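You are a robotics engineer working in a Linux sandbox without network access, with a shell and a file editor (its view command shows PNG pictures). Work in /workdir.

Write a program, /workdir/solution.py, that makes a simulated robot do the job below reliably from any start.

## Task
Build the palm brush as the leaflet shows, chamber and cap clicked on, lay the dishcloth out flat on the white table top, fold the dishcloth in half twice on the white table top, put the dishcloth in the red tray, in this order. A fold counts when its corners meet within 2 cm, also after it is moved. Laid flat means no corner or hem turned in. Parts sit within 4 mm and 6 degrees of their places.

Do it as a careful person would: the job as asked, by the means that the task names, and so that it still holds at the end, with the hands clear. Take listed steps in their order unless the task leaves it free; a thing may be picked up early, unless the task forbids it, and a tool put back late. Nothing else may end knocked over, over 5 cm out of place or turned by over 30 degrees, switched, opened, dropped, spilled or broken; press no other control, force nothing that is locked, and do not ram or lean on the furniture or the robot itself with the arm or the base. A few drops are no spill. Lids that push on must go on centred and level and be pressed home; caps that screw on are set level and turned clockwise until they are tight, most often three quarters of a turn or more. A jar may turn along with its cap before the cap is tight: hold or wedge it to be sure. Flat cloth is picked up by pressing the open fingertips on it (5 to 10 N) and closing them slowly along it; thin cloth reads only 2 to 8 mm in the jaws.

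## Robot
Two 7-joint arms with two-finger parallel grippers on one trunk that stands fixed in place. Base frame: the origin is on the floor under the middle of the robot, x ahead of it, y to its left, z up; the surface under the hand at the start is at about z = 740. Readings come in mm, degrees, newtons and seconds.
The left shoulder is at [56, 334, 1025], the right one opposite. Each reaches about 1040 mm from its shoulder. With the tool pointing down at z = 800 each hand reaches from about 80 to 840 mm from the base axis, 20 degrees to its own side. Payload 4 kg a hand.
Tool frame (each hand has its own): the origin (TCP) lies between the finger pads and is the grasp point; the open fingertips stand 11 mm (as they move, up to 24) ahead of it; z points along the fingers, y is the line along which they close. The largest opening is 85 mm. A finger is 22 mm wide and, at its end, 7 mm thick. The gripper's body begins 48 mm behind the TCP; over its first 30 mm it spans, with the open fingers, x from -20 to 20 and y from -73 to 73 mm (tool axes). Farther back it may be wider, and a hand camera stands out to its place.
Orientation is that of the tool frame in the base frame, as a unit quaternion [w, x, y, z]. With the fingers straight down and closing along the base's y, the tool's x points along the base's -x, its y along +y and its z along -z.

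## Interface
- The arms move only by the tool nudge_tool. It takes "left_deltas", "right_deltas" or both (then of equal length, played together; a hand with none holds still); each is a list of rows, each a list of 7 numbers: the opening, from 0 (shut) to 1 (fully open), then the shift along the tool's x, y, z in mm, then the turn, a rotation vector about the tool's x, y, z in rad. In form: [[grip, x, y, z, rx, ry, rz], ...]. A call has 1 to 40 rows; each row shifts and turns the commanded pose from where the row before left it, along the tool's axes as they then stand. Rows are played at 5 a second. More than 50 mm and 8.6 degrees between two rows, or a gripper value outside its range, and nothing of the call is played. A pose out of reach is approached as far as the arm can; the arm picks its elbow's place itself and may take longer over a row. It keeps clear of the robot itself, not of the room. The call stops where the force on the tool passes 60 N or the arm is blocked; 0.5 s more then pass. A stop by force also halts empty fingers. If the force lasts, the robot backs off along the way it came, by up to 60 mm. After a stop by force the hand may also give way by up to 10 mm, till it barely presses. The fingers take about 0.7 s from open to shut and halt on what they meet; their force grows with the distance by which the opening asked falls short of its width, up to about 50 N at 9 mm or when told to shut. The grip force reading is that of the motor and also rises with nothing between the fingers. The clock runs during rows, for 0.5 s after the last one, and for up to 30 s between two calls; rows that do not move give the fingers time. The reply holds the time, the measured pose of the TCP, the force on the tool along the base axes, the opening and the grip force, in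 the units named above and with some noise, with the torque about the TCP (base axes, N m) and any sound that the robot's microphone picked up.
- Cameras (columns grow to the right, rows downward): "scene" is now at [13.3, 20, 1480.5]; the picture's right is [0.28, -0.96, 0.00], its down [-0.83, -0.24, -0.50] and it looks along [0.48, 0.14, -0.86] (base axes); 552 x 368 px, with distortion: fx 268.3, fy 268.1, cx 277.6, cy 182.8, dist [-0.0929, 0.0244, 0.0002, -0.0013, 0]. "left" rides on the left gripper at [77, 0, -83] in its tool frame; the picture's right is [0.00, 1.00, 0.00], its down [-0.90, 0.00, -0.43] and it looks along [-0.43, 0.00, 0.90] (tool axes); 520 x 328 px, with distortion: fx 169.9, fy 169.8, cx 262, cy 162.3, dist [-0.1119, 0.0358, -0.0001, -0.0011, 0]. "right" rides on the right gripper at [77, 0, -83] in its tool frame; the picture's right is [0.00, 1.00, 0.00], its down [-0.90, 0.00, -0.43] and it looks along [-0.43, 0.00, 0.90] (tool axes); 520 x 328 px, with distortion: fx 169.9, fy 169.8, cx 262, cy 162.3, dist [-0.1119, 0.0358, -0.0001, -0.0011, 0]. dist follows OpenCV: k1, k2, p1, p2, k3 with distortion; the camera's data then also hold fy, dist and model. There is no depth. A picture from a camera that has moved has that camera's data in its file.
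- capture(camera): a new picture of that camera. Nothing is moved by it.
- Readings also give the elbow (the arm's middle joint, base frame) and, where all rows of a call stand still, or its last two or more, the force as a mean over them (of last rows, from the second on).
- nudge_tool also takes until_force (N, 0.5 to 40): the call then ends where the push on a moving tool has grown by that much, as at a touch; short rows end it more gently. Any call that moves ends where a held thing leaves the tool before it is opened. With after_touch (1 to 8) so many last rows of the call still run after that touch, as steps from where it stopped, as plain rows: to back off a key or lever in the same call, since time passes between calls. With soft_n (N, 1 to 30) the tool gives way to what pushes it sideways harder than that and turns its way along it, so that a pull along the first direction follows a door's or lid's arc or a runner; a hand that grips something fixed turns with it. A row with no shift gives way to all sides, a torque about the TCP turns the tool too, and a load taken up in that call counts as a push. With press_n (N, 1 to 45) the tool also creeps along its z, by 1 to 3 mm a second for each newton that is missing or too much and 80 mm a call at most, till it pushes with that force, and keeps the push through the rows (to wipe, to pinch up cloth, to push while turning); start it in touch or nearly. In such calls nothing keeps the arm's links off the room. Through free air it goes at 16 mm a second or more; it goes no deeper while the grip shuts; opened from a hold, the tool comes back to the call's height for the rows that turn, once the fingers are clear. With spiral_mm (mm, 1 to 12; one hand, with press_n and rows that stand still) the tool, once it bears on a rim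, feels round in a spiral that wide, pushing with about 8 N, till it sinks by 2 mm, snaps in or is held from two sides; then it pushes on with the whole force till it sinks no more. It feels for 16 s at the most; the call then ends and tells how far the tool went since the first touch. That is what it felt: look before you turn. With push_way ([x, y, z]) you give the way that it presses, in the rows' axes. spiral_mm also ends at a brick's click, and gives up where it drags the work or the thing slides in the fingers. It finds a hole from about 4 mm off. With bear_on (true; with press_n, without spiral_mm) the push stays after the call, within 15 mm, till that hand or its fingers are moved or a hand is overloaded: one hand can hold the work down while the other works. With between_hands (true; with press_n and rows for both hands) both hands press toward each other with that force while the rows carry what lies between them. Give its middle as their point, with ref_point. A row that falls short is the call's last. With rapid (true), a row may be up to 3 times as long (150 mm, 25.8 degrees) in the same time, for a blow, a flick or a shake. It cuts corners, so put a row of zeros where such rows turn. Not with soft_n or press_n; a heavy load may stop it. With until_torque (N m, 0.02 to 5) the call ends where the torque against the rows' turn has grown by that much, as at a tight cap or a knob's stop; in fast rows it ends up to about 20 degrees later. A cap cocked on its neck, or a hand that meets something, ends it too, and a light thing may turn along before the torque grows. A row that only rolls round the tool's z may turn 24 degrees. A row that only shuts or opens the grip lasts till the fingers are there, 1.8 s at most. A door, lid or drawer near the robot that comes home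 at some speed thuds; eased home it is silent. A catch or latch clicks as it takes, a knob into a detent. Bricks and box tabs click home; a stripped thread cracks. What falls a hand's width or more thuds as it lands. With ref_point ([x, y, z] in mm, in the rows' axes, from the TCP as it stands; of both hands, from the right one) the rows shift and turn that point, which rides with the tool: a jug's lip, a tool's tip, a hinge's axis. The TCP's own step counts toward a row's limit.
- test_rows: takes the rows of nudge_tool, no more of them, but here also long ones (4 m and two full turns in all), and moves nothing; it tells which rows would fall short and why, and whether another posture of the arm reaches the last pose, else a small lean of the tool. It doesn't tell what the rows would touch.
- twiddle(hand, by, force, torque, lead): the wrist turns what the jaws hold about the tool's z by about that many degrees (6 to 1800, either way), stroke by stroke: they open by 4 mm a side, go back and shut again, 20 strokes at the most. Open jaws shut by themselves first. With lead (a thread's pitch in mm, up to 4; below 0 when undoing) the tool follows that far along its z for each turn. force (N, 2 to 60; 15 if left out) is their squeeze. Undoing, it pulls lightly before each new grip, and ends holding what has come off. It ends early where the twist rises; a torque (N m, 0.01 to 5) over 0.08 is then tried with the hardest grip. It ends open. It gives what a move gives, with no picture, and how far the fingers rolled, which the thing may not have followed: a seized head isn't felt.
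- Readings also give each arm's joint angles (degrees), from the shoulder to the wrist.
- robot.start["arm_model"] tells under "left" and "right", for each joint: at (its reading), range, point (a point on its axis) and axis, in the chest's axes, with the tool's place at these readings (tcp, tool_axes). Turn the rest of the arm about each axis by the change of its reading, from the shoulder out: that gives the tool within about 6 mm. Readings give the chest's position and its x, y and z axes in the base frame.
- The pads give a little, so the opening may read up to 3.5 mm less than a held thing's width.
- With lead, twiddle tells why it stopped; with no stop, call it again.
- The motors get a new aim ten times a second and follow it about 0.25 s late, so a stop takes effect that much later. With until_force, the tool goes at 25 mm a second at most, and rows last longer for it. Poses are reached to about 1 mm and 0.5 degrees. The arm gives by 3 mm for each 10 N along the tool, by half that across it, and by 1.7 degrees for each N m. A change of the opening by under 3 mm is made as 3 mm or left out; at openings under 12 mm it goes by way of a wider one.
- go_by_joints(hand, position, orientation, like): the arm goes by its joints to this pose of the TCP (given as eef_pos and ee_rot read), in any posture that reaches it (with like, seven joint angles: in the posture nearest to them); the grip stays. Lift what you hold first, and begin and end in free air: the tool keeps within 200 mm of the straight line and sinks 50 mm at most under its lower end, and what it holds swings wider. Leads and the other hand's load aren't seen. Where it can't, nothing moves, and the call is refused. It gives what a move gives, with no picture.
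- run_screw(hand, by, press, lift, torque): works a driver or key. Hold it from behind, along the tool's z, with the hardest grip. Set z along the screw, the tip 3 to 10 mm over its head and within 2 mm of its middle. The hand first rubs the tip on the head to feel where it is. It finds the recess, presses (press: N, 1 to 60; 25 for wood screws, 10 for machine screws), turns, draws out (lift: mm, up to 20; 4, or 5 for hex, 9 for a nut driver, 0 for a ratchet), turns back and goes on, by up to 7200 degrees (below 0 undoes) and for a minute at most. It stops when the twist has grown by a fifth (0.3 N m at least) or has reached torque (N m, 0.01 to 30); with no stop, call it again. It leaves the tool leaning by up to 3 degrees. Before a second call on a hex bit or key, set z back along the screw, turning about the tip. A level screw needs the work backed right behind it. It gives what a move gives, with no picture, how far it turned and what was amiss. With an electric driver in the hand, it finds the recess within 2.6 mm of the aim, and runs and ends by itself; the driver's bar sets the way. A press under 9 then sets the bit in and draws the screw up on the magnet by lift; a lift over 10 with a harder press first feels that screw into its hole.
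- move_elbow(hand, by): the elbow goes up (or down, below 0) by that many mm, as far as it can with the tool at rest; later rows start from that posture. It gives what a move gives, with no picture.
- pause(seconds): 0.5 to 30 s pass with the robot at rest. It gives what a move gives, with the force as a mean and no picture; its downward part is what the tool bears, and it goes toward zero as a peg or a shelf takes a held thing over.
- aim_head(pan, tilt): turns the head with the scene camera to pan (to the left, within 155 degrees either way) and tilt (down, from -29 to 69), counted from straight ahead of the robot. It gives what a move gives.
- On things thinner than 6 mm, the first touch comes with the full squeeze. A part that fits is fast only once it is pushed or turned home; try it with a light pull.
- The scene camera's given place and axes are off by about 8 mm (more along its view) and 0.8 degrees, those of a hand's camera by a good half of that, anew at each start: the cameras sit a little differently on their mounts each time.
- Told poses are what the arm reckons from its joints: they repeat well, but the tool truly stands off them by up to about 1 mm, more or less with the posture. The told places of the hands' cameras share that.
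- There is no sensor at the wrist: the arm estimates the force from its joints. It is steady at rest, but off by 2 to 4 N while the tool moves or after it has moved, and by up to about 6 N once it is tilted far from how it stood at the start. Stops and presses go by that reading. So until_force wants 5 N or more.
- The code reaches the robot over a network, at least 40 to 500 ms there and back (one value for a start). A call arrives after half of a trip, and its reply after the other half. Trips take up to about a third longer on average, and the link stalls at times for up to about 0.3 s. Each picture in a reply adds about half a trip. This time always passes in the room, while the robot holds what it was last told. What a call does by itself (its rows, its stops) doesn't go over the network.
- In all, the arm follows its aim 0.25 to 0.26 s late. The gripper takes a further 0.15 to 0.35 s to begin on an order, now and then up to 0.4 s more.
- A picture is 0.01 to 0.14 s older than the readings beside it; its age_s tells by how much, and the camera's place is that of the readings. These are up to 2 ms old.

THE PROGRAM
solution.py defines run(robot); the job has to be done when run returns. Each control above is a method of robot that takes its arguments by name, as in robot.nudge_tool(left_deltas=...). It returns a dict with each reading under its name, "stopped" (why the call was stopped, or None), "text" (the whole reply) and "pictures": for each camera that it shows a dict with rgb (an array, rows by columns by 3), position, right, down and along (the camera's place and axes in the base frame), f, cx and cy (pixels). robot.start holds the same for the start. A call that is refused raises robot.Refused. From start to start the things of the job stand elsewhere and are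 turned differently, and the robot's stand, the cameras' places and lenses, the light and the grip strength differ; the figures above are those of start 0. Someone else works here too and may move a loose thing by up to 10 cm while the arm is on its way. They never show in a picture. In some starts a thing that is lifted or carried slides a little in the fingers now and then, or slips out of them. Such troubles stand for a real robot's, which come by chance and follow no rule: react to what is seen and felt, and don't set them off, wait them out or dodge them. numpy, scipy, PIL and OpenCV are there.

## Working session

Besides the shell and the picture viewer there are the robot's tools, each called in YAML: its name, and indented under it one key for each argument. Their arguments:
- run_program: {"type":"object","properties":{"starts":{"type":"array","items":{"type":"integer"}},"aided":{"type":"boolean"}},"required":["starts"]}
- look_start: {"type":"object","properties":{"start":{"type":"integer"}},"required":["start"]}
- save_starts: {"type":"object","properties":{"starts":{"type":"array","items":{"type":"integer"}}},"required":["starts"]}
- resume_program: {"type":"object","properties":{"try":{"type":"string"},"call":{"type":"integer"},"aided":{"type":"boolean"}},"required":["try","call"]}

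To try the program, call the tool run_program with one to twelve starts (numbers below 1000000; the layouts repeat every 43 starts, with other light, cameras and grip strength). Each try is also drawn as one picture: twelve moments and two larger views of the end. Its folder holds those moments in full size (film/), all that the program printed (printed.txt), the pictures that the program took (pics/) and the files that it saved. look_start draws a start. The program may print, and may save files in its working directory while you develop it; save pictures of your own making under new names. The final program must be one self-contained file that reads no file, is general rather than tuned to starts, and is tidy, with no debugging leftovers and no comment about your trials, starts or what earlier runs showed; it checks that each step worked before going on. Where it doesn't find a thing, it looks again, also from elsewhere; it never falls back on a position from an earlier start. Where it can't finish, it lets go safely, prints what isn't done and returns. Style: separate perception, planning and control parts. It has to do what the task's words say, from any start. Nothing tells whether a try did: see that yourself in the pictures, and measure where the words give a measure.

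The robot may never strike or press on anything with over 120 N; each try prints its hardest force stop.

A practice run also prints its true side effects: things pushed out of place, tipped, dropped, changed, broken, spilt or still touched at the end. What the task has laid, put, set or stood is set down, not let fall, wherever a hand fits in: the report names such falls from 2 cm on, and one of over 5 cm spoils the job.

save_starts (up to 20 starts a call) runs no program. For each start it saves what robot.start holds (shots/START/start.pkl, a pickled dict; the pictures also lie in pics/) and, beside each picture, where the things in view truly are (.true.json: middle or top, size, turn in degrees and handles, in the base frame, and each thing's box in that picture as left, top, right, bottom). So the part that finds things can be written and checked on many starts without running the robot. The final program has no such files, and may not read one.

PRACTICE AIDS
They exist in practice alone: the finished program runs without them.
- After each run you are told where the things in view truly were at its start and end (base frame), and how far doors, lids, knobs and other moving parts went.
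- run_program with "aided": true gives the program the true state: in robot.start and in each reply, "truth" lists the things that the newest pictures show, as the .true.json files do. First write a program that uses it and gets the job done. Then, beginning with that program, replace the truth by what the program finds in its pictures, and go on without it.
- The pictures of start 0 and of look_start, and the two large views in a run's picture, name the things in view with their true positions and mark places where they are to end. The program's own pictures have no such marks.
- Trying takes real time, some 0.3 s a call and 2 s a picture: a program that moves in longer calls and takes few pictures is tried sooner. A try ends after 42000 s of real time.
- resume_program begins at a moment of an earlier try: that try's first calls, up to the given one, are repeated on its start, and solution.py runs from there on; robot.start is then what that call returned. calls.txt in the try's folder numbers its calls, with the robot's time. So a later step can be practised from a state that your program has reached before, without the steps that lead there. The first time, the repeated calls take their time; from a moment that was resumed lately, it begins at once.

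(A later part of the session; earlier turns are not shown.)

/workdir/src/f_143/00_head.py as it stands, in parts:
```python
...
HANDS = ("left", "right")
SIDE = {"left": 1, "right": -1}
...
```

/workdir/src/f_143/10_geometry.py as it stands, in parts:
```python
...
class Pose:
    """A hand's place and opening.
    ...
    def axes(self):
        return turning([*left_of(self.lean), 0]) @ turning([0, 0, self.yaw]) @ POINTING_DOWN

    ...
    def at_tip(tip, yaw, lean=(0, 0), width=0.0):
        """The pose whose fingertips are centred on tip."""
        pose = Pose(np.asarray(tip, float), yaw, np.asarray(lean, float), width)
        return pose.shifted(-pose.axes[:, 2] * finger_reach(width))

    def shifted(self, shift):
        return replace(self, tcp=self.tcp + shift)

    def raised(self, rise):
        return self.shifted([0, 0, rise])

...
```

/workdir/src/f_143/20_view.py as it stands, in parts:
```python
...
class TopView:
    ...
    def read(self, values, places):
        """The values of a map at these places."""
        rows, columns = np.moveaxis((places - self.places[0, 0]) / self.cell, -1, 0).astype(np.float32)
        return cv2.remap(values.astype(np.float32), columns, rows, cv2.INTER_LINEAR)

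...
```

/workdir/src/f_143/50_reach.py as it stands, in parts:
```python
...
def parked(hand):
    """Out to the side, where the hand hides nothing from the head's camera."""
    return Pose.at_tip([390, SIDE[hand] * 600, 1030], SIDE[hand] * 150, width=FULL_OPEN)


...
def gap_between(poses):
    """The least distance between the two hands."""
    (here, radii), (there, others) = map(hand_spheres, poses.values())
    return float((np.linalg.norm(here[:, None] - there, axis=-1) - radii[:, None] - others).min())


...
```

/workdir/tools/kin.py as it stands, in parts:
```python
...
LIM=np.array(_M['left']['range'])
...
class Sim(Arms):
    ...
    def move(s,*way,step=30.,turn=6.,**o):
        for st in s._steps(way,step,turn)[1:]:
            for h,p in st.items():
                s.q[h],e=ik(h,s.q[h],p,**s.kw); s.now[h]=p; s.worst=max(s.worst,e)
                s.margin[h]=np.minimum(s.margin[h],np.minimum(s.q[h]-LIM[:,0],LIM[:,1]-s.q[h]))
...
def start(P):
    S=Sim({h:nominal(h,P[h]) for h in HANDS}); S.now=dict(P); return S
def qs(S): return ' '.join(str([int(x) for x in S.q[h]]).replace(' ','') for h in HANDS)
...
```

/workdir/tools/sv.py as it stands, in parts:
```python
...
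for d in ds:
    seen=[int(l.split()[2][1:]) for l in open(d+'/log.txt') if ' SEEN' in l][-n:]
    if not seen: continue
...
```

```bash
cd /workdir && cat f/10_geometry.py f/20_view.py f/50_reach.py f/60_control.py
```

```text
# ======================================================================================
# Geometry
# ======================================================================================

POINTING_DOWN = np.diag([-1.0, 1.0, -1.0])


def norm(vector):
    return float(np.linalg.norm(vector))


def unit(vector):
    return np.asarray(vector, float) / max(norm(vector), 1e-9)


def heading(vector):
    return math.degrees(math.atan2(vector[1], vector[0]))


def toward(degrees):
    return np.array([math.cos(math.radians(degrees)), math.sin(math.radians(degrees))])


def left_of(vector):
    return np.array([-vector[1], vector[0]])


def wrap(degrees, period=360.0):
    return (degrees + period / 2) % period - period / 2


def at_height(xy, z):
    """Points of the plane, one or many, raised to height z."""
    xy = np.asarray(xy, float)[..., :2]
    return np.concatenate([xy, np.broadcast_to(z, xy.shape[:-1])[..., None]], axis=-1)


def grid_of(low, high, cell):
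    """Evenly spaced points of a rectangle, x along the rows."""
    return np.stack(np.meshgrid(np.arange(low[0], high[0], cell), np.arange(low[1], high[1], cell),
                                indexing="ij"), axis=-1).astype(float)


def turning(rotation_vector):
    return cv2.Rodrigues(np.radians(np.asarray(rotation_vector, float)))[0]


def finger_reach(width):
    """How far the fingertips stand ahead of the TCP at this opening."""
    return math.sqrt(57.15 ** 2 - (width / 2 - 5.8) ** 2) - 33.05


@dataclass(frozen=True)
class Pose:
    """A hand's place and opening.

    The hand is turned by yaw about the vertical (not wrapped, since the wrist cannot spin
    freely; at 0 its camera is on the robot's side), then its wrist leans along the
    horizontal vector lean, whose length is the angle.
    """

    tcp: np.ndarray
    yaw: float
    lean: np.ndarray = field(default_factory=lambda: np.zeros(2))
    width: float = 0.0

    @cached_property
    def axes(self):
        return turning([*left_of(self.lean), 0]) @ turning([0, 0, self.yaw]) @ POINTING_DOWN

    @property
    def tip(self):
        return self.tcp + self.axes[:, 2] * finger_reach(self.width)

    @property
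    def wrist(self):
        return self.tcp - self.axes[:, 2] * WRIST_TO_TCP

    @staticmethod
    def at_tip(tip, yaw, lean=(0, 0), width=0.0):
        """The pose whose fingertips are centred on tip."""
        pose = Pose(np.asarray(tip, float), yaw, np.asarray(lean, float), width)
        return pose.shifted(-pose.axes[:, 2] * finger_reach(width))

    def shifted(self, shift):
        return replace(self, tcp=self.tcp + shift)

    def raised(self, rise):
        return self.shifted([0, 0, rise])

    def tip_at(self, z):
        return self.raised(z - self.tip[2])

    def opened(self, width):
        """The same place for the TCP, at another opening."""
        return replace(self, width=width)

    def spread(self, width):
        """The same place for the fingertips, at another opening."""
        return Pose.at_tip(self.tip, self.yaw, self.lean, width)

    def blend(self, other, share):
        def mix(a, b):
            return a + (b - a) * share
        return Pose(mix(self.tcp, other.tcp), mix(self.yaw, other.yaw),
                    mix(self.lean, other.lean), mix(self.width, other.width))


def wrist_turn(hand, place, yaw):
    """How far this yaw winds the wrist from its stop: from 0 to about 345 degrees."""
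    return SIDE[hand] * (yaw - heading(np.asarray(place)[:2] - SHOULDER[hand][:2]))


def unwound(hand, place, yaw):
    """The value of this yaw that the hand's wrist can take at this place."""
    turn = wrist_turn(hand, place, yaw)
    return yaw + SIDE[hand] * ((turn + 10) % 360 - 10 - turn)


def tool_axes(reading, hand):
    w, x, y, z = reading[hand + "_ee_rot"]
    return Rotation.from_quat([x, y, z, w]).as_matrix()
# ======================================================================================
# Perception
# ======================================================================================

class View:
    """A picture with the place of its camera; tool is the pose of the hand that carries it."""

    def __init__(self, picture, mount_error, tool=None):
        self.rgb = np.asarray(picture["rgb"], np.float32)
        self.focal = np.array([picture["f"], picture.get("fy", picture["f"])], float)
        self.centre = np.array([picture["cx"], picture["cy"]], float)
        self.distortion = np.array(picture.get("dist", np.zeros(5)), float)
        self.told_position = np.array(picture["position"], float)
        told = np.array([picture["right"], picture["down"], picture["along"]], float).T
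        self.told_axes = Rotation.from_matrix(told).as_matrix()
        self.correct(mount_error)
        self.last_row = self._gripper_rows(tool)
        self.tints = self._tints()

    def _gripper_rows(self, tool):
        """For each column, the row where the gripper may begin."""
        rows, columns = self.rgb.shape[:2]
        if tool is None:
            return np.full(columns, rows - 2.0)
        half, tip = tool.width / 2, finger_reach(tool.width) + 5
        outline = np.array([[22, -100, -50], [15, -half - 16, tip], [15, half + 16, tip], [22, 100, -50],
                            [15, 5 - half, tip], [15, half - 5, tip], [22, 0, -38]])
        u, v = self.project(tool.tcp + outline @ tool.axes.T).T
        last = np.interp(np.arange(columns), u[:4], v[:4], left=rows, right=rows)
        last[int(u[4]):int(u[5])] = v[6]
        return np.minimum(last, rows - 2.0)

    def _tints(self):
        """Per pixel: red and blue against green, and lightness; logarithms, 0 on the table."""
        red, green, blue = np.moveaxis(np.log(cv2.GaussianBlur(self.rgb, (0, 0), 0.7) + 4), -1, 0)
        tints = np.dstack([red - green, blue - green, green])
        pixels = self.project(at_height(grid_of(*WORK_AREA, 12.0), TABLE_Z))
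        table = self.sample(pixels, tints)[self.shows(pixels)]
        table = table[np.abs(table[:, :2]).max(axis=1) < 0.22]
        if len(table) < 10:
            return tints - [0, 0, np.percentile(green, 90)]
        return tints - np.median(table[table[:, 2] >= np.median(table[:, 2])], axis=0)

    def correct(self, mount_error):
        """Apply the camera's error on its mount: a shift and a turn, in its own axes."""
        self.position = self.told_position + self.told_axes @ mount_error[:3]
        self.axes = self.told_axes @ turning(mount_error[3:])

    def project(self, points):
        """Pixels (column, row) of points; far outside the picture for those out of view."""
        local = (np.asarray(points, float) - self.position) @ self.axes
        depth = np.maximum(local[..., 2], 1e-3)
        x, y = np.clip(local[..., 0] / depth, -4, 4), np.clip(local[..., 1] / depth, -4, 4)
        k1, k2, p1, p2, k3 = self.distortion
        r2 = x * x + y * y
        gain = 1 + r2 * (k1 + r2 * (k2 + r2 * k3))
        bent = np.stack([x * gain + 2 * p1 * x * y + p2 * (r2 + 2 * x * x),
                         y * gain + 2 * p2 * x * y + p1 * (r2 + 2 * y * y)], axis=-1)
        return bent * self.focal + self.centre

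    def on_plane(self, pixels, z):
        """Where the rays through these pixels meet the level plane at height z."""
        bent = (np.asarray(pixels, float).reshape(-1, 1, 2) - self.centre) / self.focal
        stop = (cv2.TERM_CRITERIA_COUNT, 25, 0)
        flat = cv2.undistortPointsIter(bent, np.eye(3), self.distortion, None, None, stop)
        rays = at_height(flat[:, 0], 1.0) @ self.axes.T
        return self.position[:2] + rays[:, :2] * ((z - self.position[2]) / rays[:, 2:])

    def sample(self, pixels, image=None):
        pixels = np.asarray(pixels, np.float32)
        return cv2.remap(self.rgb if image is None else image, pixels[..., 0], pixels[..., 1],
                         cv2.INTER_LINEAR, borderMode=cv2.BORDER_REPLICATE)

    def shows(self, pixels):
        """Which pixels lie in the picture and clear of the gripper."""
        u, v = pixels[..., 0], pixels[..., 1]
        column = np.clip(u, 0, len(self.last_row) - 1).astype(int)
        return (u > 1) & (u < len(self.last_row) - 2) & (v > 1) & (v < self.last_row[column])


class TopView:
    """A picture redrawn as a map of the level plane at height z."""

    def __init__(self, view, z, low, high, cell):
        self.cell = cell
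        self.places = grid_of(low, high, cell)
        pixels = view.project(at_height(self.places, z))
        self.seen = view.shows(pixels)
        self.tints = view.sample(pixels, view.tints)
        self.red, self.blue, self.light = np.moveaxis(self.tints, -1, 0)

    def place(self, cells):
        """Places of cells given in OpenCV's order."""
        return self.places[0, 0] + np.asarray(cells, float)[..., ::-1] * self.cell

    def read(self, values, places):
        """The values of a map at these places."""
        rows, columns = np.moveaxis((places - self.places[0, 0]) / self.cell, -1, 0).astype(np.float32)
        return cv2.remap(values.astype(np.float32), columns, rows, cv2.INTER_LINEAR)

    def ring_mean(self, values, inner, outer):
        """For each cell, the mean of the values from inner to outer mm around it."""
        count = int(outer / self.cell) + 1
        radii = np.linalg.norm(grid_of([-count] * 2, [count + 1] * 2, 1), axis=-1) * self.cell
        ring = ((radii >= inner) & (radii <= outer)).astype(np.float32)
        seen = self.seen.astype(np.float32)
        weight = np.maximum(cv2.filter2D(seen, -1, ring), 0.7 * ring.sum())
        return cv2.filter2D(values.astype(np.float32) * seen, -1, ring) / weight

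    def patches(self, mask):
        """The connected patches of a mask, largest first."""
        count, labels, stats, _ = cv2.connectedComponentsWithStats(mask.astype(np.uint8))
        order = 1 + np.argsort(-stats[1:, cv2.CC_STAT_AREA])
        return [labels == label for label in order[:8]]

    def outline(self, patch):
        """The outer edge of a patch, anticlockwise, a point each millimetre."""
        fine = cv2.resize(cv2.GaussianBlur(patch.astype(np.float32), (0, 0), 0.8), None, fx=3, fy=3) > 0.45
        contours = cv2.findContours(fine.astype(np.uint8), cv2.RETR_EXTERNAL, cv2.CHAIN_APPROX_NONE)[0]
        points = gaussian_filter1d(self.place((max(contours, key=len)[:, 0] - 1) / 3), 3, axis=0, mode="wrap")
        if cv2.contourArea(points.astype(np.float32), oriented=True) < 0:
            points = points[::-1]
        run = np.cumsum(np.linalg.norm(points - np.roll(points, 1, axis=0), axis=1))
        return np.stack([np.interp(np.arange(run[-1]), run, axis, period=run[-1]) for axis in points.T], axis=1)

    def shape(self, operation, mask, size):
        """Open, close, grow or shrink a mask with a disc of this diameter."""
        cells = 2 * int(size / self.cell / 2) + 1
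        disc = cv2.getStructuringElement(cv2.MORPH_ELLIPSE, (cells, cells))
        return cv2.morphologyEx(mask.astype(np.uint8), operation, disc).astype(bool)


def ramp(values, low, high):
    """0 at low, 1 at high, and level beyond them."""
    return np.clip((values - low) / (high - low), 0, 1)


def find_edges(view, image, points, outward, reach):
    """Along outward through each point: the pixel where the image falls most, and by how much."""
    offsets = np.linspace(-reach, reach, 49)
    pixels = view.project(points[:, None] + offsets[None, :, None] * outward[:, None])
    profiles = cv2.GaussianBlur(view.sample(pixels, image.astype(np.float32)), (9, 1), 1.5)
    falls = profiles[:, :-2] - profiles[:, 2:]
    peaks = np.maximum(falls - 0.6 * falls.max(axis=1, keepdims=True), 0)
    peaks *= np.abs(np.arange(47) - falls.argmax(axis=1)[:, None]) < 12
    steps = (peaks * offsets[1:-1]).sum(axis=1) / np.maximum(peaks.sum(axis=1), 1e-9)
    contrast = np.where(peaks > 0, falls, 0).sum(axis=1) * view.shows(pixels).all(axis=1) / 2
    return view.project(points + steps[:, None] * outward), contrast
# ======================================================================================
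# Planning
# ======================================================================================

def within_reach(hand, pose):
    distance = norm(pose.wrist - SHOULDER[hand])
    return WRIST_RANGE[0] <= distance <= WRIST_RANGE[1]


def reaching(hand, pose, along=None):
    """The pose, leant about the fingertips as little as reach demands.

    It leans either way along the given line, or else along the line to the hand's shoulder.
    """
    along = unit(SHOULDER[hand][:2] - pose.tcp[:2]) if along is None else along
    tip = pose.tip
    for angle in sorted(range(-60, 61), key=abs):
        leant = Pose.at_tip(tip, pose.yaw, pose.lean + along * angle, pose.width)
        if within_reach(hand, leant) and norm(leant.lean) < 70:
            return leant
    raise Trouble(f"the {hand} hand cannot reach there")


def tip_edge(pitch):
    """The shift that puts the lowest ends of pitched fingertips where their middles were."""
    return at_height(-unit(pitch) * min(6.0, 1.5 * norm(pitch)), 0.2 * norm(pitch))


def usable_yaws(hand, place, step=15):
    """The yaws that the hand's wrist can take at a place."""
    bearing = heading(np.asarray(place)[:2] - SHOULDER[hand][:2])
    return [bearing + SIDE[hand] * turn for turn in range(15, 321, step)]


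def nearer_hand(place):
    return min(HANDS, key=lambda hand: norm(place[:2] - SHOULDER[hand][:2]))


def parked(hand):
    """Out to the side, where the hand hides nothing from the head's camera."""
    return Pose.at_tip([390, SIDE[hand] * 600, 1030], SIDE[hand] * 150, width=FULL_OPEN)


def camera_above(hand, place, tip_z, yaw, width):
    """The pose that holds the hand's camera straight above a place."""
    pose = Pose.at_tip(at_height(place + toward(yaw) * CAMERA_ON_TOOL[0], tip_z), yaw, width=width)
    for _ in range(3):
        pose = reaching(hand, Pose.at_tip(pose.tip, yaw, width=width))
        pose = pose.shifted(at_height(place - (pose.tcp + pose.axes @ CAMERA_ON_TOOL)[:2], 0.0))
    return reaching(hand, pose)


def hand_spheres(pose):
    """Spheres that cover the hand: their centres and radii."""
    half, tip = pose.width / 2, finger_reach(pose.width)
    spheres = [[*CAMERA_ON_TOOL + [0, 0, -12], 32], [0, 0, -100, 42], [0, 0, -160, 46], [0, 0, -60, 24]]
    for side in (-1, 1):
        spheres += [[x, side * (half + 4), tip - 5, 5] for x in (-6, 6)]
        spheres += [[0, side * (half + 5), tip - 22, 11], [0, side * (half + 15), tip - 45, 14],
                    [0, side * (48 + 0.26 * half), -52, 16]]
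    spheres = np.array(spheres, float)
    return pose.tcp + spheres[:, :3] @ pose.axes.T, spheres[:, 3]


def gap_between(poses):
    """The least distance between the two hands."""
    (here, radii), (there, others) = map(hand_spheres, poses.values())
    return float((np.linalg.norm(here[:, None] - there, axis=-1) - radii[:, None] - others).min())


class Obstacles:
    """Upright columns (x, y, top), and the leaflets, which lean back behind whatever is farthest."""

    def __init__(self, columns, target):
        columns = np.asarray(columns, float).reshape(-1, 3)
        self.columns = columns[np.linalg.norm(columns[:, :2] - target, axis=1) < 330]
        self.leaflet_foot = max(LEAFLET_FOOT, target[0] + 45)

    def clearance(self, pose):
        """The least distance from the hand to an obstacle, 40 mm at most."""
        centres, radii = hand_spheres(pose)
        behind = self.leaflet_foot + LEAFLET_SLOPE * (centres[:, 2] - TABLE_Z) - centres[:, 0]
        gaps = behind / math.hypot(1, LEAFLET_SLOPE)
        if len(self.columns):
            offsets = centres[:, None] - self.columns
            offsets[..., 2] = np.maximum(offsets[..., 2], 0)
            gaps = np.minimum(gaps, np.linalg.norm(offsets, axis=-1).min(axis=1))
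        return min(40.0, float((gaps - radii).min()))


def plan_view(hand, place, tip_z, yaw, width, obstacles):
    """A clear pose for looking straight down at a place, with about this yaw if possible."""
    poses = [camera_above(hand, place, tip_z, other, width) for other in [yaw, *usable_yaws(hand, place, 30)]]
    poses = [pose for pose in poses if 5 < wrist_turn(hand, pose.tcp, pose.yaw) < 330]
    return max(poses, key=lambda pose: min(obstacles.clearance(pose), 15)
               - 0.02 * abs(pose.yaw - yaw) - 0.4 * norm(pose.lean))
# ======================================================================================
# Control
# ======================================================================================

class Arms:
    """Moves the two hands along straight lines and keeps the latest readings."""

    def __init__(self, robot):
        self.robot = robot
        self.reading = dict(robot.start)
        self.asked_width = {hand: min(self.width(hand), FULL_OPEN) for hand in HANDS}
        self.mount_error = {camera: np.zeros(6) for camera in (*HANDS, "scene")}
        self.calls = self.snaps = 0

    def call(self, control, **arguments):
        try:
            reply = getattr(self.robot, control)(**arguments)
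        except self.robot.Refused as refusal:
            raise Trouble(f"the robot refused: {refusal}") from refusal
        self.reading.update(reply)
        self.calls += 1
        self.snaps += sum(line.startswith("heard") and ("snap" in line or "click" in line)
                          for line in reply["text"].splitlines())
        return reply

    # Readings

    def width(self, hand):
        return self.reading[hand + "_grip_width"]

    def squeeze(self, hand):
        return self.reading[hand + "_grasp_force"]

    def force(self, hand):
        return np.array(self.reading[hand + "_wrist_force"], float)

    def joints(self, hand):
        return np.array(self.reading[hand + "_joint angles"], float)

    def pose(self, hand):
        axes = tool_axes(self.reading, hand)
        lean = unit(-axes[:2, 2]) * math.degrees(math.acos(min(1.0, -axes[2, 2])))
        upright = turning([*left_of(lean), 0]).T @ axes
        tcp, yaw = np.array(self.reading[hand + "_eef_pos"], float), heading(upright[:2, 1]) - 90
        missing = 180 - self.joints(hand)[[4, 6]].sum() - wrist_turn(hand, tcp, yaw)
        return Pose(tcp, yaw + SIDE[hand] * 360 * round(missing / 360), lean, self.asked_width[hand])

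    def look(self, camera):
        reply = self.call("capture", camera=camera)
        tool = None if camera == "scene" else self.pose(camera).opened(self.width(camera))
        return View(reply["pictures"][camera], self.mount_error[camera], tool)

    # Moves

    @staticmethod
    def _row(before, after):
        shift = before.axes.T @ (after.tcp - before.tcp)
        turn = Rotation.from_matrix(before.axes.T @ after.axes).as_rotvec()
        return [float(x) for x in (np.clip(after.width / FULL_OPEN, 0, 1), *shift, *turn)]

    def _steps(self, way, step, turn):
        """Cut a way, a list of {hand: pose}, into the poses of single rows."""
        now = {hand: self.pose(hand) for hand in HANDS if any(hand in stop for stop in way)}
        steps = [now]
        for stop in way:
            goal = {**now, **stop}
            count = 1
            for hand in now:
                a, b = now[hand], goal[hand]
                angle = math.hypot(b.yaw - a.yaw, norm(b.lean - a.lean))
                count = max(count, math.ceil(norm(b.tcp - a.tcp) / step), math.ceil(angle / turn))
            steps += [{hand: now[hand].blend(goal[hand], (i + 1) / count) for hand in now}
                      for i in range(count)]
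            now = goal
        return steps

    def _rows(self, steps):
        return {hand + "_deltas": [self._row(a[hand], b[hand]) for a, b in zip(steps, steps[1:])]
                for hand in steps[0]}

    def _play(self, steps, **options):
        """Play the steps; return the reason if they were cut short."""
        for first in range(0, len(steps) - 1, 40):
            part = steps[first:first + 41]
            self.call("nudge_tool", **self._rows(part), **options)
            self.asked_width.update({hand: pose.width for hand, pose in part[-1].items()})
            if self.reading["stopped"]:
                return self.reading["stopped"]
            if "out of reach" in self.reading["text"]:
                return "out of reach"
        return None

    def _distance(self, hand, pose):
        """How far the hand is from a pose; a degree counts like a millimetre."""
        turn = Rotation.from_matrix(tool_axes(self.reading, hand).T @ pose.axes).magnitude()
        return norm(pose.tcp - self.reading[hand + "_eef_pos"]) + math.degrees(turn)

    def move(self, *way, step=30.0, turn=6.0, within=8.0, **options):
        """Go through the stops of a way. Raise Trouble if the hands do not arrive."""
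        steps = self._steps(way, step, turn)
        reason = self._play(steps, **options)
        for _ in range(3):
            if reason and "left the tool" in reason:
                gaps = [sum(self._distance(hand, pose) + abs(pose.width - self.width(hand))
                            for hand, pose in stop.items()) for stop in steps[:-1]]
                steps = self._steps(steps[int(np.argmin(gaps)) + 1:], step, turn)
                reason = self._play(steps, **options)
        if reason and any(self._distance(hand, pose) > within for hand, pose in steps[-1].items()):
            raise Trouble(f"a move ended early ({reason})")

    def travel(self, *way):
        """Move quickly through free air."""
        self.move(*way, step=46.0, turn=8.0)

    def settle(self, goal, step=15.0):
        """Move, then take out what error is left."""
        self.move(goal, step=step)
        if any(norm(self.pose(hand).tcp - pose.tcp) > 0.6 for hand, pose in goal.items()):
            self.move(goal)

    def fly(self, goal, over=CRUISE_Z):
        """Go up until the fingertips are at height over, across, and down to the goal.

        Hands that would come close on the way go across farther apart.
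        """
        def high(poses, apart=0):
            return {hand: reaching(hand, pose.tip_at(max(pose.tip[2], over)).shifted([0, SIDE[hand] * apart, 0]))
                    for hand, pose in poses.items()}
        now = {hand: self.pose(hand) for hand in goal}
        way = [high(now), high(goal)]
        if len(goal) == 2 and min(map(gap_between, self._steps(way, 46.0, 16.0))) < 20:
            way[1:1] = high(now, 60), high(goal, 60)
        self.travel(*way, goal)

    def rise(self, hands, by):
        self.move({hand: reaching(hand, self.pose(hand).raised(by)) for hand in hands}, step=15.0)

    def park(self, hands=HANDS):
        """Take the empty hands out to the sides, in their usual postures."""
        def astray(hand):
            return self._distance(hand, parked(hand)) > 10
        goal = {hand: parked(hand) for hand in hands if astray(hand) and not self.wound(hand)}
        if goal:
            with suppress(Trouble):
                self.fly(goal)
        for hand in hands:
            if astray(hand) or self.wound(hand):
                self.unwind(hand, parked(hand))
        self.raise_elbows(30)

    def wound(self, hand):
        """Whether the wrist has passed over to its other bend, or the arm is much twisted."""
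        _, _, upper_arm, _, forearm, wrist, _ = self.joints(hand)
        return wrist < 0 or abs(forearm) > 100 or abs(upper_arm) > 85

    def unwind(self, hand, goal):
        """Go up, then by the joints to the goal, in the usual posture."""
        with suppress(Trouble):
            self.rise([hand], max(CRUISE_Z + 50 - self.pose(hand).tip[2], 0))
        joints = [-SIDE[hand] * heading(goal.tcp[:2] - SHOULDER[hand][:2]), 20, 0, 90, 0, 70,
                  180 - wrist_turn(hand, goal.tcp, goal.yaw)]
        x, y, z, w = Rotation.from_matrix(goal.axes).as_quat()
        self.call("go_by_joints", hand=hand, position=goal.tcp.tolist(), orientation=[w, x, y, z], like=joints)

    def elbow_swing(self, hand):
        """The angle by which the elbow has swung aside from above the line from shoulder to wrist."""
        line = unit(self.pose(hand).wrist - SHOULDER[hand])
        elbow, up = (unit(np.cross(line, way)) for way in (self.reading[hand + "_elbow"] - SHOULDER[hand], [0, 0, 1]))
        return math.degrees(math.acos(np.clip(elbow @ up, -1, 1)))

    def raise_elbows(self, beyond):
        for hand in HANDS:
            if self.elbow_swing(hand) > beyond:
                with suppress(Trouble):
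                    self.call("move_elbow", hand=hand, by=300)

    # Fingers and forces

    def holds(self, hand):
        return self.asked_width[hand] < self.width(hand) - 0.8 and self.squeeze(hand) > 5

    def set_width(self, hands, width):
        self.move({hand: self.pose(hand).opened(width) for hand in hands})

    def press(self, hands, force, widths, shifts=None):
        """Push along the fingers with this force while they go through these openings.

        With shifts, each hand slides that far over the table from the fourth row on.
        """
        rows = {}
        for hand in hands:
            step = self.pose(hand).axes.T @ at_height(shifts[hand], 0.0) / (len(widths) - 3) if shifts else np.zeros(3)
            rows[hand + "_deltas"] = [[float(width) / FULL_OPEN, *(step * (row >= 3)).tolist(), 0, 0, 0]
                                      for row, width in enumerate(widths)]
        self.call("nudge_tool", **rows, press_n=force)
        self.asked_width.update({hand: float(widths[-1]) for hand in hands})

    def press_along(self, way, force):
        """Push along the fingers with this force, then follow a way that starts where the hands are."""
        steps = [way[0]] * 7 + way
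        self.call("nudge_tool", **self._rows(steps), press_n=force)

    def press_down(self, hand, force, rows, shift=(0, 0)):
        """Push straight down, however the hand leans, while shifting it a little."""
        axes = self.pose(hand).axes
        step = axes.T @ at_height(shift, 0.0) / 3
        grip = self.asked_width[hand] / FULL_OPEN
        deltas = [[grip, *(step * (row < 3)).tolist(), 0, 0, 0] for row in range(rows)]
        self.call("nudge_tool", **{hand + "_deltas": deltas}, press_n=force, push_way=(-axes[2]).tolist())

    def push_until_snap(self, hand):
        """Push down harder and harder, making up for the arm's outward give, then ease off."""
        give = unit(self.pose(hand).tcp[:2] - SHOULDER[hand][:2]) * 0.13
        snaps, pushed = self.snaps, 0.0
        for force in (8, 18, 27, 36, 45):
            if self.snaps == snaps:
                self.press_down(hand, force, 7, -give * (force - pushed))
                pushed = force
        if self.snaps == snaps and not self.reading["stopped"]:
            self.move({hand: self.pose(hand).raised(-3)}, step=1.0)
        self.move({hand: self.pose(hand).shifted(at_height(give * pushed, 0.3 * pushed + 2))}, step=4.0)
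```

```bash
cd /workdir && ls runs/137_start101; cat d/common.py d/rb.py d/ib.py; grep -l "is in place" runs/*/log*.txt | wc -l; grep -H -E "fit the|slipped" runs/*/log*.txt | grep -v "mm off the middle" | sed 's/runs\///; s/\/log.txt//' | cut -c1-130 | head -70
```

```text
bench.pkl
calls.txt
film.png
log.txt
printed.txt
solution.py
v001_scene.pkl
v002_left.pkl
v003_left.pkl
v004_left.pkl
v005_left.pkl
v006_scene.pkl
v007_scene.pkl
v008_right.pkl
v009_right.pkl
v010_right.pkl
v011_right.pkl
v012_scene.pkl
v013_scene.pkl
v014_left.pkl
v015_left.pkl
v016_left.pkl
v017_scene.pkl
v018_left.pkl
v019_scene.pkl
v020_left.pkl
v021_left.pkl
v022_left.pkl
v023_scene.pkl
v024_left.pkl
v025_left.pkl
v026_right.pkl
v027_scene.pkl
v028_right.pkl
v029_right.pkl
v030_right.pkl
v031_right.pkl
v032_scene.pkl
v033_left.pkl
v034_right.pkl
v035_scene.pkl
v036_left.pkl
v037_right.pkl
v038_left.pkl
v039_right.pkl
v040_left.pkl
v041_right.pkl
v042_left.pkl
v043_right.pkl
v044_left.pkl
v045_right.pkl
v046_left.pkl
v047_right.pkl
v048_left.pkl
v049_right.pkl
v050_left.pkl
v051_right.pkl
v052_left.pkl
v053_right.pkl
v054_left.pkl
v055_right.pkl
v056_right.pkl
v057_right.pkl
v058_left.pkl
v059_right.pkl
v060_left.pkl
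v061_right.pkl
v062_left.pkl
v063_right.pkl
v064_left.pkl
v065_right.pkl
v066_left.pkl
v067_right.pkl
v068_right.pkl
v069_left.pkl
v070_right.pkl
v071_left.pkl
v072_right.pkl
v073_left.pkl
v074_right.pkl
v075_left.pkl
v076_right.pkl
v077_right.pkl
import pickle, os, re
np.set_printoptions(precision=1,suppress=True,linewidth=200)
def startno(): return int(re.findall(r'start(\d+)',os.getcwd())[-1])
def runno(): return int(re.findall(r'(\d+)_start\d+',os.getcwd())[-1])
TRUTH={}; DEV={}
def note_truth(r):
    t=r.get('truth')
    if t is None: return
    if isinstance(t,dict) and 'things' in t: t=t['things']
    for x in t: TRUTH[x['name']]=x
class Spy:
    """dev wrapper: records truth and pictures"""
    def __init__(s,robot):
        s.r=robot; s.start=robot.start; s.Refused=robot.Refused; s.last=dict(robot.start); s.n=0; s.calls=0; note_truth(robot.start); DEV['spy']=s
    def __getattr__(s,k):
        f=getattr(s.r,k)
        def g(**kw):
            r=f(**kw); note_truth(r); s.calls+=1
            if k=='capture':
                c=kw['camera']; s.n+=1
                pic=dict(r['pictures'][c]); pic['rgb']=np.asarray(pic['rgb'],np.uint8)
                pickle.dump({'cam':c,'pic':pic,'truth':dict(TRUTH),'err':DEV['arms'].mount_error[c].copy(),'read':{a:b for a,b in s.last.items() if a not in('pictures','truth','arm_model')}},open(f'v{s.n:03d}_{c}.pkl','wb'))
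            elif k!='test_rows':
                j=lambda:[round(x) for x in s.last[kw['hand']+'_joint angles']]
                if k in('go_by_joints','move_elbow'): a=j()
                s.last.update(r)
                if k in('go_by_joints','move_elbow'): log(f"  by joints {k[0]} {kw['hand'][0]} {a}>{j()}".replace(', ',','))
                x=[x[:150] for x in r['text'].split('\n') if 'reach' in x or 'meet' in x or ('stopped' in x) or 'heard' in x]
                if x and k!='move_elbow': log('  ! '+str(x))
            return r
        return g
def log(text):
    s=DEV['spy']; line=f"{s.last['time']:.0f} c{s.calls} v{s.n} {text}"
    with open('log.txt','a') as f: f.write(line+'\n')
def report(text): log(text)
_init=Arms.__init__
def _i(s,r): DEV['arms']=s; _init(s,r)
Arms.__init__=_i
import glob
def resumed_brush(robot,src):
    A=Arms(Spy(robot))
    for c in A.mount_error: A.mount_error[c]=pickle.load(open(sorted(glob.glob(f'/workdir/runs/{src}_start{startno()}/v*_{c}.pkl'))[-1],'rb'))['err']
    L=Lookout.__new__(Lookout); L.arms=A; L.last=None
    return BrushBuilder(A,L)
def bstate(tag,hand='right'):
    A=DEV['arms']; txt=A.reading.get('stopped'); A.look(hand)
    log(f"{tag} tip {A.pose(hand).tip} w{A.width(hand)} f{A.squeeze(hand)} F{A.force(hand)} "+' '.join(f"{p.name[-4:]}{[int(x) for x in TRUTH[p.name]['centre']]}t{TRUTH[p.name].get('tilt')}" for p in BRUSH[2:] if p.name in TRUTH).replace(', ',','))
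def run(robot):
    B=resumed_brush(robot,SRC)
    try: experiment(B)
    except Trouble as t: log(f'trouble {t}')
# fault injection for the brush: every part is dropped once over the brush, a little off centre
import random
random.seed(startno()); HITB=set()
_sd=BrushBuilder.set_down
def _set(s,hand,part,below,offset):
    A=s.arms; pd=A.press_down
    def drop(h,*a):
        del A.press_down; HITB.add(part.name); off=toward(random.uniform(0,360))*random.uniform(1.5,4.5)
        A.move({h:A.pose(h).shifted(at_height(off,0.))}); w=A.asked_width[h]
        A.set_width([h],part.diameter+14); A.rise([h],30); A.set_width([h],w); A.look(h); A.look('scene')
        t=TRUTH[part.name]; log(f"INJECT {part.name[-4:]} {norm(off):.1f} z{t['centre'][2]-740-part.seat_height-part.height/2:+.0f} t{t.get('tilt')}")
    if part.name not in HITB: A.press_down=drop
    try: _sd(s,hand,part,below,offset)
    finally: vars(A).pop('press_down',None)
BrushBuilder.set_down=_set
def _stop(s): raise Done()
_w=_stop
88
059_start5:43 c31 v16 fit the drain grid: a move ended early (stopped in row 8 (left hand): the force on the tool changed by as mu
059_start5:61 c46 v21 fit the drain grid: the drip dish is not where it was seen
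059_start5:85 c64 v26 fit the drain grid: the drip dish is not where it was seen
059_start5:110 c83 v31 fit the drain grid: the drip dish is not where it was seen
059_start5:129 c100 v36 fit the drain grid: the drip dish is not where it was seen
059_start5:136 c104 v36 FAILED could not fit the drain grid
059_start9:54 c37 v16 fit the drain grid: a move ended early (out of reach)
059_start9:82 c55 v20 fit the drain grid: a move ended early (out of reach)
059_start9:109 c73 v24 fit the drain grid: a move ended early (out of reach)
059_start9:136 c91 v28 fit the drain grid: a move ended early (out of reach)
059_start9:163 c108 v32 fit the drain grid: a move ended early (out of reach)
059_start9:171 c112 v32 FAILED could not fit the drain grid
061_start5:117 c74 v28 fit the soap chamber: the soap chamber is not where it was seen
061_start5:139 c90 v33 fit the soap chamber: the soap chamber slipped out of the fingers
061_start9:98 c58 v22 fit the bristle head: the fingers missed the bristle head
061_start9:120 c74 v26 fit the bristle head: a move ended early (stopped in row 1 (left hand): the held thing left the tool; the c
061_start9:141 c90 v30 fit the bristle head: a move ended early (stopped in row 1 (left hand): the held thing left the tool; the c
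061_start9:226 c146 v42 fit the soap chamber: the soap chamber sits off centre
061_start9:236 c152 v46 fit the soap chamber: the soap chamber is not where it was seen
061_start9:247 c158 v50 fit the soap chamber: the soap chamber is not where it was seen
061_start9:257 c164 v54 fit the soap chamber: the soap chamber is not where it was seen
061_start9:267 c170 v58 fit the soap chamber: the soap chamber is not where it was seen
061_start9:267 c170 v58 FAILED could not fit the soap chamber
062_start17:76 c41 v17 fit the drain grid: the drip dish is not where it was seen
062_start28:90 c54 v18 fit the bristle head: the fingers missed the bristle head
062_start9:67 c36 v15 fit the drain grid: the drip dish is not where it was seen
070_start24:74 c38 v16 fit the drain grid: the fingers missed the drain grid
070_start25:72 c41 v15 fit the drain grid: the drain grid did not go in
070_start26:223 c124 v28 fit the push cap: the push cap did not click
070_start26:268 c153 v31 fit the push cap: the push cap did not click
070_start26:314 c183 v34 fit the push cap: the push cap did not click
070_start26:359 c212 v37 fit the push cap: the push cap did not click
070_start26:404 c240 v40 fit the push cap: the push cap did not click
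070_start26:404 c240 v40 Giving up: could not fit the push cap. Not done: build the palm brush; lay the dishcloth flat, fold it tw
070_start29:84 c44 v16 fit the drain grid: the drain grid is not where it was seen
070_start29:86 c46 v17 fit the drain grid: the drain grid is not where it was seen
070_start29:102 c54 v21 fit the drain grid: the drain grid is not where it was seen
070_start29:116 c62 v25 fit the drain grid: the drain grid is not where it was seen
070_start29:133 c70 v29 fit the drain grid: the drain grid is not where it was seen
070_start29:133 c70 v29 Giving up: could not fit the drain grid. Not done: build the palm brush; lay the dishcloth flat, fold it t
070_start31:74 c35 v14 fit the drain grid: the fingers missed the drain grid
096_start52:56 c27 v14 fit the drain grid: the drain grid is not where it was seen
096_start53:93 c54 v18 fit the bristle head: the fingers missed the bristle head
096_start56:153 c94 v31 fit the soap chamber: the fingers missed the soap chamber
117_start24:188 c110 v28 fit the push cap: the fingers missed the push cap
121_start65:90 c57 v19 fit the bristle head: the bristle head slipped out of the fingers
121_start65:176 c116 v29 fit the push cap: the fingers missed the push cap
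121_start66:145 c73 v22 fit the soap chamber: the fingers missed the soap chamber
127_start61:105 c59 v19 fit the bristle head: the bristle head slipped out of the fingers
127_start61:202 c121 v29 fit the push cap: the fingers missed the push cap
127_start72:98 c61 v19 fit the bristle head: the bristle head did not go in
129_start81:69 c35 v15 fit the drain grid: the fingers missed the drain grid
129_start81:218 c127 v33 fit the push cap: the push cap slipped out of the fingers
129_start88:109 c55 v22 fit the bristle head: the bristle head is not where it was seen
133_start93:64 c27 v14 fit the drain grid: the drain grid is not where it was seen
133_start97:211 c106 v26 fit the push cap: the fingers missed the push cap
137_start101:105 c53 v18 fit the bristle head: the fingers missed the bristle head
137_start104:103 c53 v18 fit the bristle head: the fingers missed the bristle head
137_start104:160 c87 v25 fit the soap chamber: the soap chamber slipped out of the fingers
137_start106:88 c52 v18 fit the bristle head: the fingers missed the bristle head
137_start107:71 c36 v15 fit the drain grid: the drain grid slipped out of the fingers
137_start107:92 c48 v17 fit the drain grid: the fingers missed the drain grid
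137_start109:67 c33 v14 fit the drain grid: the fingers missed the drain grid
137_start110:131 c74 v24 fit the soap chamber: a move ended early (stopped in row 8 (left hand): the force on the tool changed by 
138_start113:96 c58 v19 fit the bristle head: the bristle head slipped out of the fingers
138_start114:176 c111 v28 fit the push cap: the push cap did not go in
138_start114:187 c117 v30 fit the push cap: the push cap is not where it was seen
138_start114:195 c121 v32 fit the push cap: the push cap is not where it was seen
138_start114:205 c125 v34 fit the push cap: the push cap is not where it was seen
138_start114:214 c129 v36 fit the push cap: the push cap is not where it was seen
```

```bash
cd /workdir && cat tools/kin.py | head -120; cat tools/ed.py; cat d/full.py | head -60; sed -n 1,60p tools/lib.py
```

```text
exec(open('/workdir/tools/lib.py').read())
_M=pickle.load(open('/workdir/shots/0/start.pkl','rb'))['arm_model']
LIM=np.array(_M['left']['range'])
def fk(h,q):
    m=_M[h]; R=np.eye(3); t=np.zeros(3); P=[];A=[]
    for k in range(7):
        a=np.array(m['axis'][k]); p=np.array(m['point'][k]); P.append(R@p+t); A.append(R@a)
        r=turning(a*(q[k]-m['at'][k])); t=R@(p-r@p)+t; R=R@r
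    x=R@np.array(m['tcp'])+t; P=np.array(P); A=np.array(A)
    return x+[0,0,1025],R@np.array(m['tool_axes']).T,np.vstack([np.cross(A,x-P).T/1000,A.T]),P+[0,0,1025]
def ik(h,q,pose,W=np.ones(7),lam=0.02,rest=None,k=0.,it=6,wr=1.):
    q=np.array(q,float)
    for i in range(it):
        x,R,J,_=fk(h,q); e=np.r_[(pose.tcp-x)/1000,wr*Rotation.from_matrix(pose.axes@R.T).as_rotvec()]; J=J*np.r_[1,1,1,wr,wr,wr][:,None]
        JW=J*W; Pi=JW.T@np.linalg.inv(JW@J.T+lam**2*np.eye(6)); dq=np.degrees(Pi@e)
        if rest is not None and i==0: dq+=(np.eye(7)-Pi@J)@(k*(rest-q))
        q=np.clip(q+dq,LIM[:,0],LIM[:,1])
    return q,norm(pose.tcp-fk(h,q)[0])+np.degrees(Rotation.from_matrix(pose.axes@fk(h,q)[1].T).magnitude())
class Sim(Arms):
    def __init__(s,q,**kw): s.q={h:np.array(q[h],float) for h in HANDS}; s.kw=kw; s.now={}; s.worst=0; s.margin={h:np.full(7,999.) for h in HANDS}; s.asked_width={h:0 for h in HANDS}
    def pose(s,h): return s.now[h]
    def move(s,*way,step=30.,turn=6.,**o):
        for st in s._steps(way,step,turn)[1:]:
            for h,p in st.items():
                s.q[h],e=ik(h,s.q[h],p,**s.kw); s.now[h]=p; s.worst=max(s.worst,e)
                s.margin[h]=np.minimum(s.margin[h],np.minimum(s.q[h]-LIM[:,0],LIM[:,1]-s.q[h]))
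def pose_of(read):
    a=Arms.__new__(Arms); a.reading=read; a.asked_width={h:read[h+'_grip_width'] for h in HANDS}; return {h:a.pose(h) for h in HANDS}
def rd(p): return pickle.load(open(G(p)[0],'rb'))['read']
def J(r): return {h:np.array(r[h+'_joint angles']) for h in HANDS}
import json,functools
@functools.cache
def layout(k):
    T={}
    for f in glob.glob(f'/workdir/shots/{k}/**/*.true.json',recursive=True):
        t=json.load(open(f)); T.update({x['name']:x for x in (t['things'] if isinstance(t,dict) else t)})
    if not all(n in T for n in ('red tray','drip dish','white table top')): return None
    tb=T['white table top']['top']; r=T['red tray']
    return Bench(Table(tb[0]-400,tb[1]-698),Tray(np.array(r['centre'][:2]),r['yaw']),np.array(T['drip dish']['centre'][:2]))
def nominal(h,p,j3=0):
    b=heading(p.wrist[:2]-SHOULDER[h][:2]); q=np.array([-SIDE[h]*b*SIDE[h]*(1 if h=='left' else 1)*1.,30,0,90,0,60,180-wrist_turn(h,p.tcp,p.yaw)]); q[0]=-b*SIDE[h]
    q[2]=j3; return ik(h,q,p,W=np.array([1,1,0,1,1,1,1.]),it=40)[0]
def start(P):
    S=Sim({h:nominal(h,P[h]) for h in HANDS}); S.now=dict(P); return S
def qs(S): return ' '.join(str([int(x) for x in S.q[h]]).replace(' ','') for h in HANDS)
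def ready(B,L):
    y=B.lane; f=B.table.front
    return Folded(np.array([[f-24+L,y+74],[f-24+L,y-74.]]),np.array([[f-24,y+74],[f-24,y-74.]]),f)
def sub(f,a,b,n=1):
    f='/workdir/'+f; s=open(f).read(); assert a in s,(f,a); open(f,'w').write(s.replace(a,b,n))
def between(f,a,b,new):
    """replace from the start of a up to (not including) b"""
    f='/workdir/'+f; s=open(f).read(); i=s.index(a); j=s.index(b,i+1) if b else len(s); open(f,'w').write(s[:i]+new+s[j:])
_run=run
_ph=plan_hanging
def _near(p): c=cc()[:,:2]; d=np.linalg.norm(c-p,axis=1); return f"c{d.argmin()} d{d.min():.0f}"
def plan_hanging(corners,*a):
    r=_ph(corners,*a)
    if r: log('   take '+' '.join(f"{_near(k.place)} {'shal' if k.even else 'deep'}" for k in corners)+f' way {a[0]}')
    return r
_pp=plan_presses
def plan_presses(starts,ends,b):
    r=_pp(starts,ends,b)
    if DEV['F'].folds==0: log('   draw '+' '.join(f"{_near(k)} {(e-k).astype(int)}" for k,e in zip(starts,ends))+f' {bool(r)}')
    return r
_w=ClothFolder.work
def _work(s):
    DEV['F']=s; T=[TRUTH[p.name] for p in BRUSH]
    log('BRUSH '+str([(round(float(np.hypot(*(np.array(t['centre'][:2])-T[0]['centre'][:2]))),1),round(t['centre'][2]),round(t.get('tilt',0))) for t in T]))
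    pickle.dump({'table':vars(s.bench.table),'tray':vars(s.bench.tray),'brush':np.array(T[0]['centre'][:2]),'err':s.arms.mount_error},open('bench.pkl','wb'))
    _w(s)
ClothFolder.work=_work
def run(robot):
    try: _run(Spy(robot))
    except Done: log('stopped')
def resumed(robot,src):
    """a ClothFolder for a resumed try"""
    d=pickle.load(open(f'/workdir/runs/{src}_start{startno()}/bench.pkl','rb'))
    A=Arms(Spy(robot)); A.mount_error=d['err']
    L=Lookout.__new__(Lookout); L.arms=A; L.last=None
    A.look('left'); tb=TRUTH['white table top']['top']
    L.search=lambda *a: Tray(**{k:v for k,v in d['tray'].items() if k in Tray.__dataclass_fields__})
    m=ClothFolder.measure_table; ClothFolder.measure_table=lambda s: Table(tb[0]-400.5,tb[1]-695)
    F=ClothFolder(A,L,d['brush']); del L.search; ClothFolder.measure_table=m
    F.expected=np.array(TRUTH['dishcloth']['centre'][:2]); DEV['F']=F
    return F
import glob,pickle,sys,numpy as np,cv2,math
exec('\n'.join(open(f).read() for f in sorted(glob.glob('/workdir/f/*.py'))))
class _T: pass
def load(f,err=None):
    d=pickle.load(open(f,'rb')); c=d['cam']; t=None
    if err is None: err=d.get('err',np.zeros(6))
    if c!='scene':
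        t=_T(); t.tcp=np.array(d['read'][c+'_eef_pos']); t.axes=tool_axes(d['read'],c); t.width=d['read'][c+'_grip_width']
    v=View(d['pic'],err,t); v.truth=d['truth']; v.cam=c; v.file=f; v.read=d['read']; v.tool=t; return v
np.set_printoptions(precision=2,suppress=True,linewidth=150)
def G(p): return sorted(glob.glob('/workdir/runs/'+p))
def sheet(ims,cols,scale=1,out='/workdir/v/a.png'):
    h=max(i.shape[0] for i in ims); w=max(i.shape[1] for i in ims); rows=-(-len(ims)//cols)
    S=np.zeros((rows*h,cols*w,3),np.uint8)
    for k,i in enumerate(ims):
        i=np.clip(i,0,255).astype(np.uint8)
        if i.ndim==2: i=np.dstack([i]*3)
        S[k//cols*h:k//cols*h+i.shape[0],k%cols*w:k%cols*w+i.shape[1]]=i
    cv2.imwrite(out,cv2.resize(S[:,:,::-1],None,fx=scale,fy=scale,interpolation=cv2.INTER_AREA if scale<1 else cv2.INTER_CUBIC))
def crop(v,P,r,z=3):
    u=v.project(np.array(P,float)); im=cv2.getRectSubPix(v.rgb,(2*r,2*r),(float(u[0]),float(u[1]))); return cv2.resize(im,None,fx=z,fy=z,interpolation=cv2.INTER_CUBIC)
def surveys(d):
    """pairs of consecutive left/right views with the cloth, of a run folder"""
    out=[]
    for f in sorted(glob.glob(d+'/v*_left.pkl')):
        n=int(f[-12:-9]); g=f[:-12]+'%03d_right.pkl'%(n+1)
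        import os
        if os.path.exists(g): out.append((f,g))
    return out
def cloth_picture(pair,r=200,cell=1.25,draw=None,c=None):
    vs=[load(f) for f in pair]; t=vs[1].truth['dishcloth']; c=np.array(t['centre'][:2]) if c is None else c
    g=grid_of(c-r,c+r,cell)[::-1,::-1]; acc=0; ws=0
    for v in vs:
        px=v.project(at_height(g,741.)); w=v.shows(px)*np.exp(-np.linalg.norm(g-v.position[:2],axis=-1)/15)+1e-30
        acc=acc+v.sample(px)*w[...,None]; ws=ws+w
    im=np.ascontiguousarray(np.clip(acc/ws[...,None],0,255).astype(np.uint8))
    P=lambda p:(int(round((c[1]+r-p[1])/cell-1)),int(round((c[0]+r-p[0])/cell-1)))
    for k,p in enumerate(t['own_corners']):
        cv2.circle(im,P(p),2,(255,0,0),-1); cv2.putText(im,str(k),(P(p)[0]+4,P(p)[1]),0,.4,(255,0,0))
    cv2.putText(im,pair[0].split('/')[-2]+' '+pair[0][-13:-9]+' %.2f'%t['lies_open'],(3,12),0,.4,(0,0,0))
    if draw: draw(im,P,vs)
    return im
def outline_draw(im,P,vs):
    c=find_cloth(vs,Table(215,-640))
    if c is None: return
    for p in c.outline[::4]: cv2.circle(im,P(p),0,(255,255,0),-1)
    for k in c.extremes():
        cv2.line(im,P(k.place),P(k.place+k.outward*(5+25*k.quality)),(0,255,0),1)
    for m,w,(a,b) in corner_pairs(c)[:1]: cv2.line(im,P(a.place),P(b.place),(255,0,255),1)
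def frame_draw(im,P,vs):
    c=find_cloth(vs,Table(215,-640))
    if c is None: return
    for p in c.outline[::5]: cv2.circle(im,P(p),0,(255,255,0),-1)
    for k in c.frame(90).corners: cv2.circle(im,P(k),1,(0,255,0),-1)
def pair(d,n): return (f'/workdir/runs/{d}/v{n-1:03d}_left.pkl',f'/workdir/runs/{d}/v{n:03d}_right.pkl')
```

```bash
cd /workdir && cat > /tmp/h.py <<'P'
exec(open('/workdir/tools/kin.py').read())
print(LIM)
for H in ([470,0,1000],[520,0,980]):
 H=np.array(H,float)
 for tilt in (180,90):
  for gy,ty in ((270,180),(90,180),(270,0)):
    g,t='left','right'
    take=Pose.at_tip([600,100,748],150,width=34); middle=np.array([600,100,750.+7*(tilt==90)])
    yaw=SIDE[g]*gy
    giving=Pose(H,yaw,np.array([0,SIDE[g]*tilt/2]),34); giving=giving.shifted(giving.axes@take.axes.T@(take.tcp-middle))
    taking=Pose.at_tip(H,SIDE[t]*ty,[0,SIDE[t]*tilt/2],48); taking=taking.shifted(taking.axes[:,2]*2)
    S=start({g:take,t:parked(t)})
    up=lambda h,p:Pose.at_tip(p.tip+[0,SIDE[h]*120,0],p.yaw,width=p.width)
    S.move({g:take.raised(200)},{g:up(g,giving),t:up(t,taking)},{g:giving,t:taking.shifted(-taking.axes[:,2]*70)},{t:taking})
    print(H,tilt,gy,ty,qs(S),'worst',round(S.worst,1),'margin',[int(S.margin[h].min()) for h in HANDS],'gap',round(gap_between({g:giving,t:taking}),1))
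P
python /tmp/h.py; python - <<'P'
from PIL import Image
im=Image.open('/workdir/runs/143_start130/pics/083_left.png').convert('RGB'); print(im.size)
a=Image.open('/workdir/runs/143_start130/pics/058_left.png').convert('RGB')
b=Image.open('/workdir/runs/143_start130/pics/033_left.png').convert('RGB')
o=Image.new('RGB',(1040,656*2)); o.paste(a.resize((1040,656),Image.LANCZOS),(0,0)); o.paste(b.resize((1040,656),Image.LANCZOS),(0,656)); o.save('/workdir/v/a.png')
P
```

```text
[[-175.  175.]
 [-126.  126.]
 [-175.  175.]
 [   2.  145.]
 [-175.  175.]
 [-117.  117.]
 [-175.  175.]]
[ 470.    0. 1000.] 180 270 180 [1,49,1,114,-90,91,-16] [-29,61,-45,112,-74,54,68] worst 0.0 margin [25, 32] gap 17.3
[ 470.    0. 1000.] 180 90 180 [-31,62,-48,112,-72,51,156] [-29,61,-45,112,-73,54,68] worst 0.0 margin [18, 32] gap 17.3
[ 470.    0. 1000.] 180 270 0 [1,49,1,114,-90,91,-16] [-42,96,-89,112,11,20,174] worst 0.6 margin [25, 0] gap 17.3
[ 470.    0. 1000.] 90 270 180 [23,23,13,102,-59,61,-67] [-7,26,-29,101,-41,48,8] worst 0.0 margin [38, 41] gap 6.1
[ 470.    0. 1000.] 90 90 180 [-10,27,-34,101,-38,45,96] [-7,26,-29,101,-41,48,8] worst 0.0 margin [38, 41] gap 6.1
[ 470.    0. 1000.] 90 270 0 [23,23,13,102,-59,61,-67] [-24,35,-59,100,-16,39,167] worst 0.0 margin [38, 5] gap 6.1
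[520.   0. 980.] 180 270 180 [-3,54,-4,103,-88,86,-22] [-29,68,-49,102,-64,51,59] worst 0.0 margin [30, 41] gap 17.3
[520.   0. 980.] 180 90 180 [-33,73,-58,102,-55,43,143] [-29,68,-49,102,-64,51,59] worst 0.0 margin [31, 41] gap 17.3
[520.   0. 980.] 180 270 0 [-3,54,-4,103,-88,86,-22] [-39,99,-90,102,14,28,174] worst 0.6 margin [30, 0] gap 17.3
[520.   0. 980.] 90 270 180 [19,30,10,94,-58,62,-67] [-6,33,-28,93,-37,48,7] worst 0.0 margin [38, 41] gap 6.1
[520.   0. 980.] 90 90 180 [-11,36,-37,93,-30,45,92] [-6,33,-28,93,-37,48,7] worst 0.0 margin [38, 41] gap 6.1
[520.   0. 980.] 90 270 0 [19,30,10,94,-58,62,-67] [-22,43,-59,92,-6,41,162] worst 0.0 margin [38, 10] gap 6.1
(520, 328)
```

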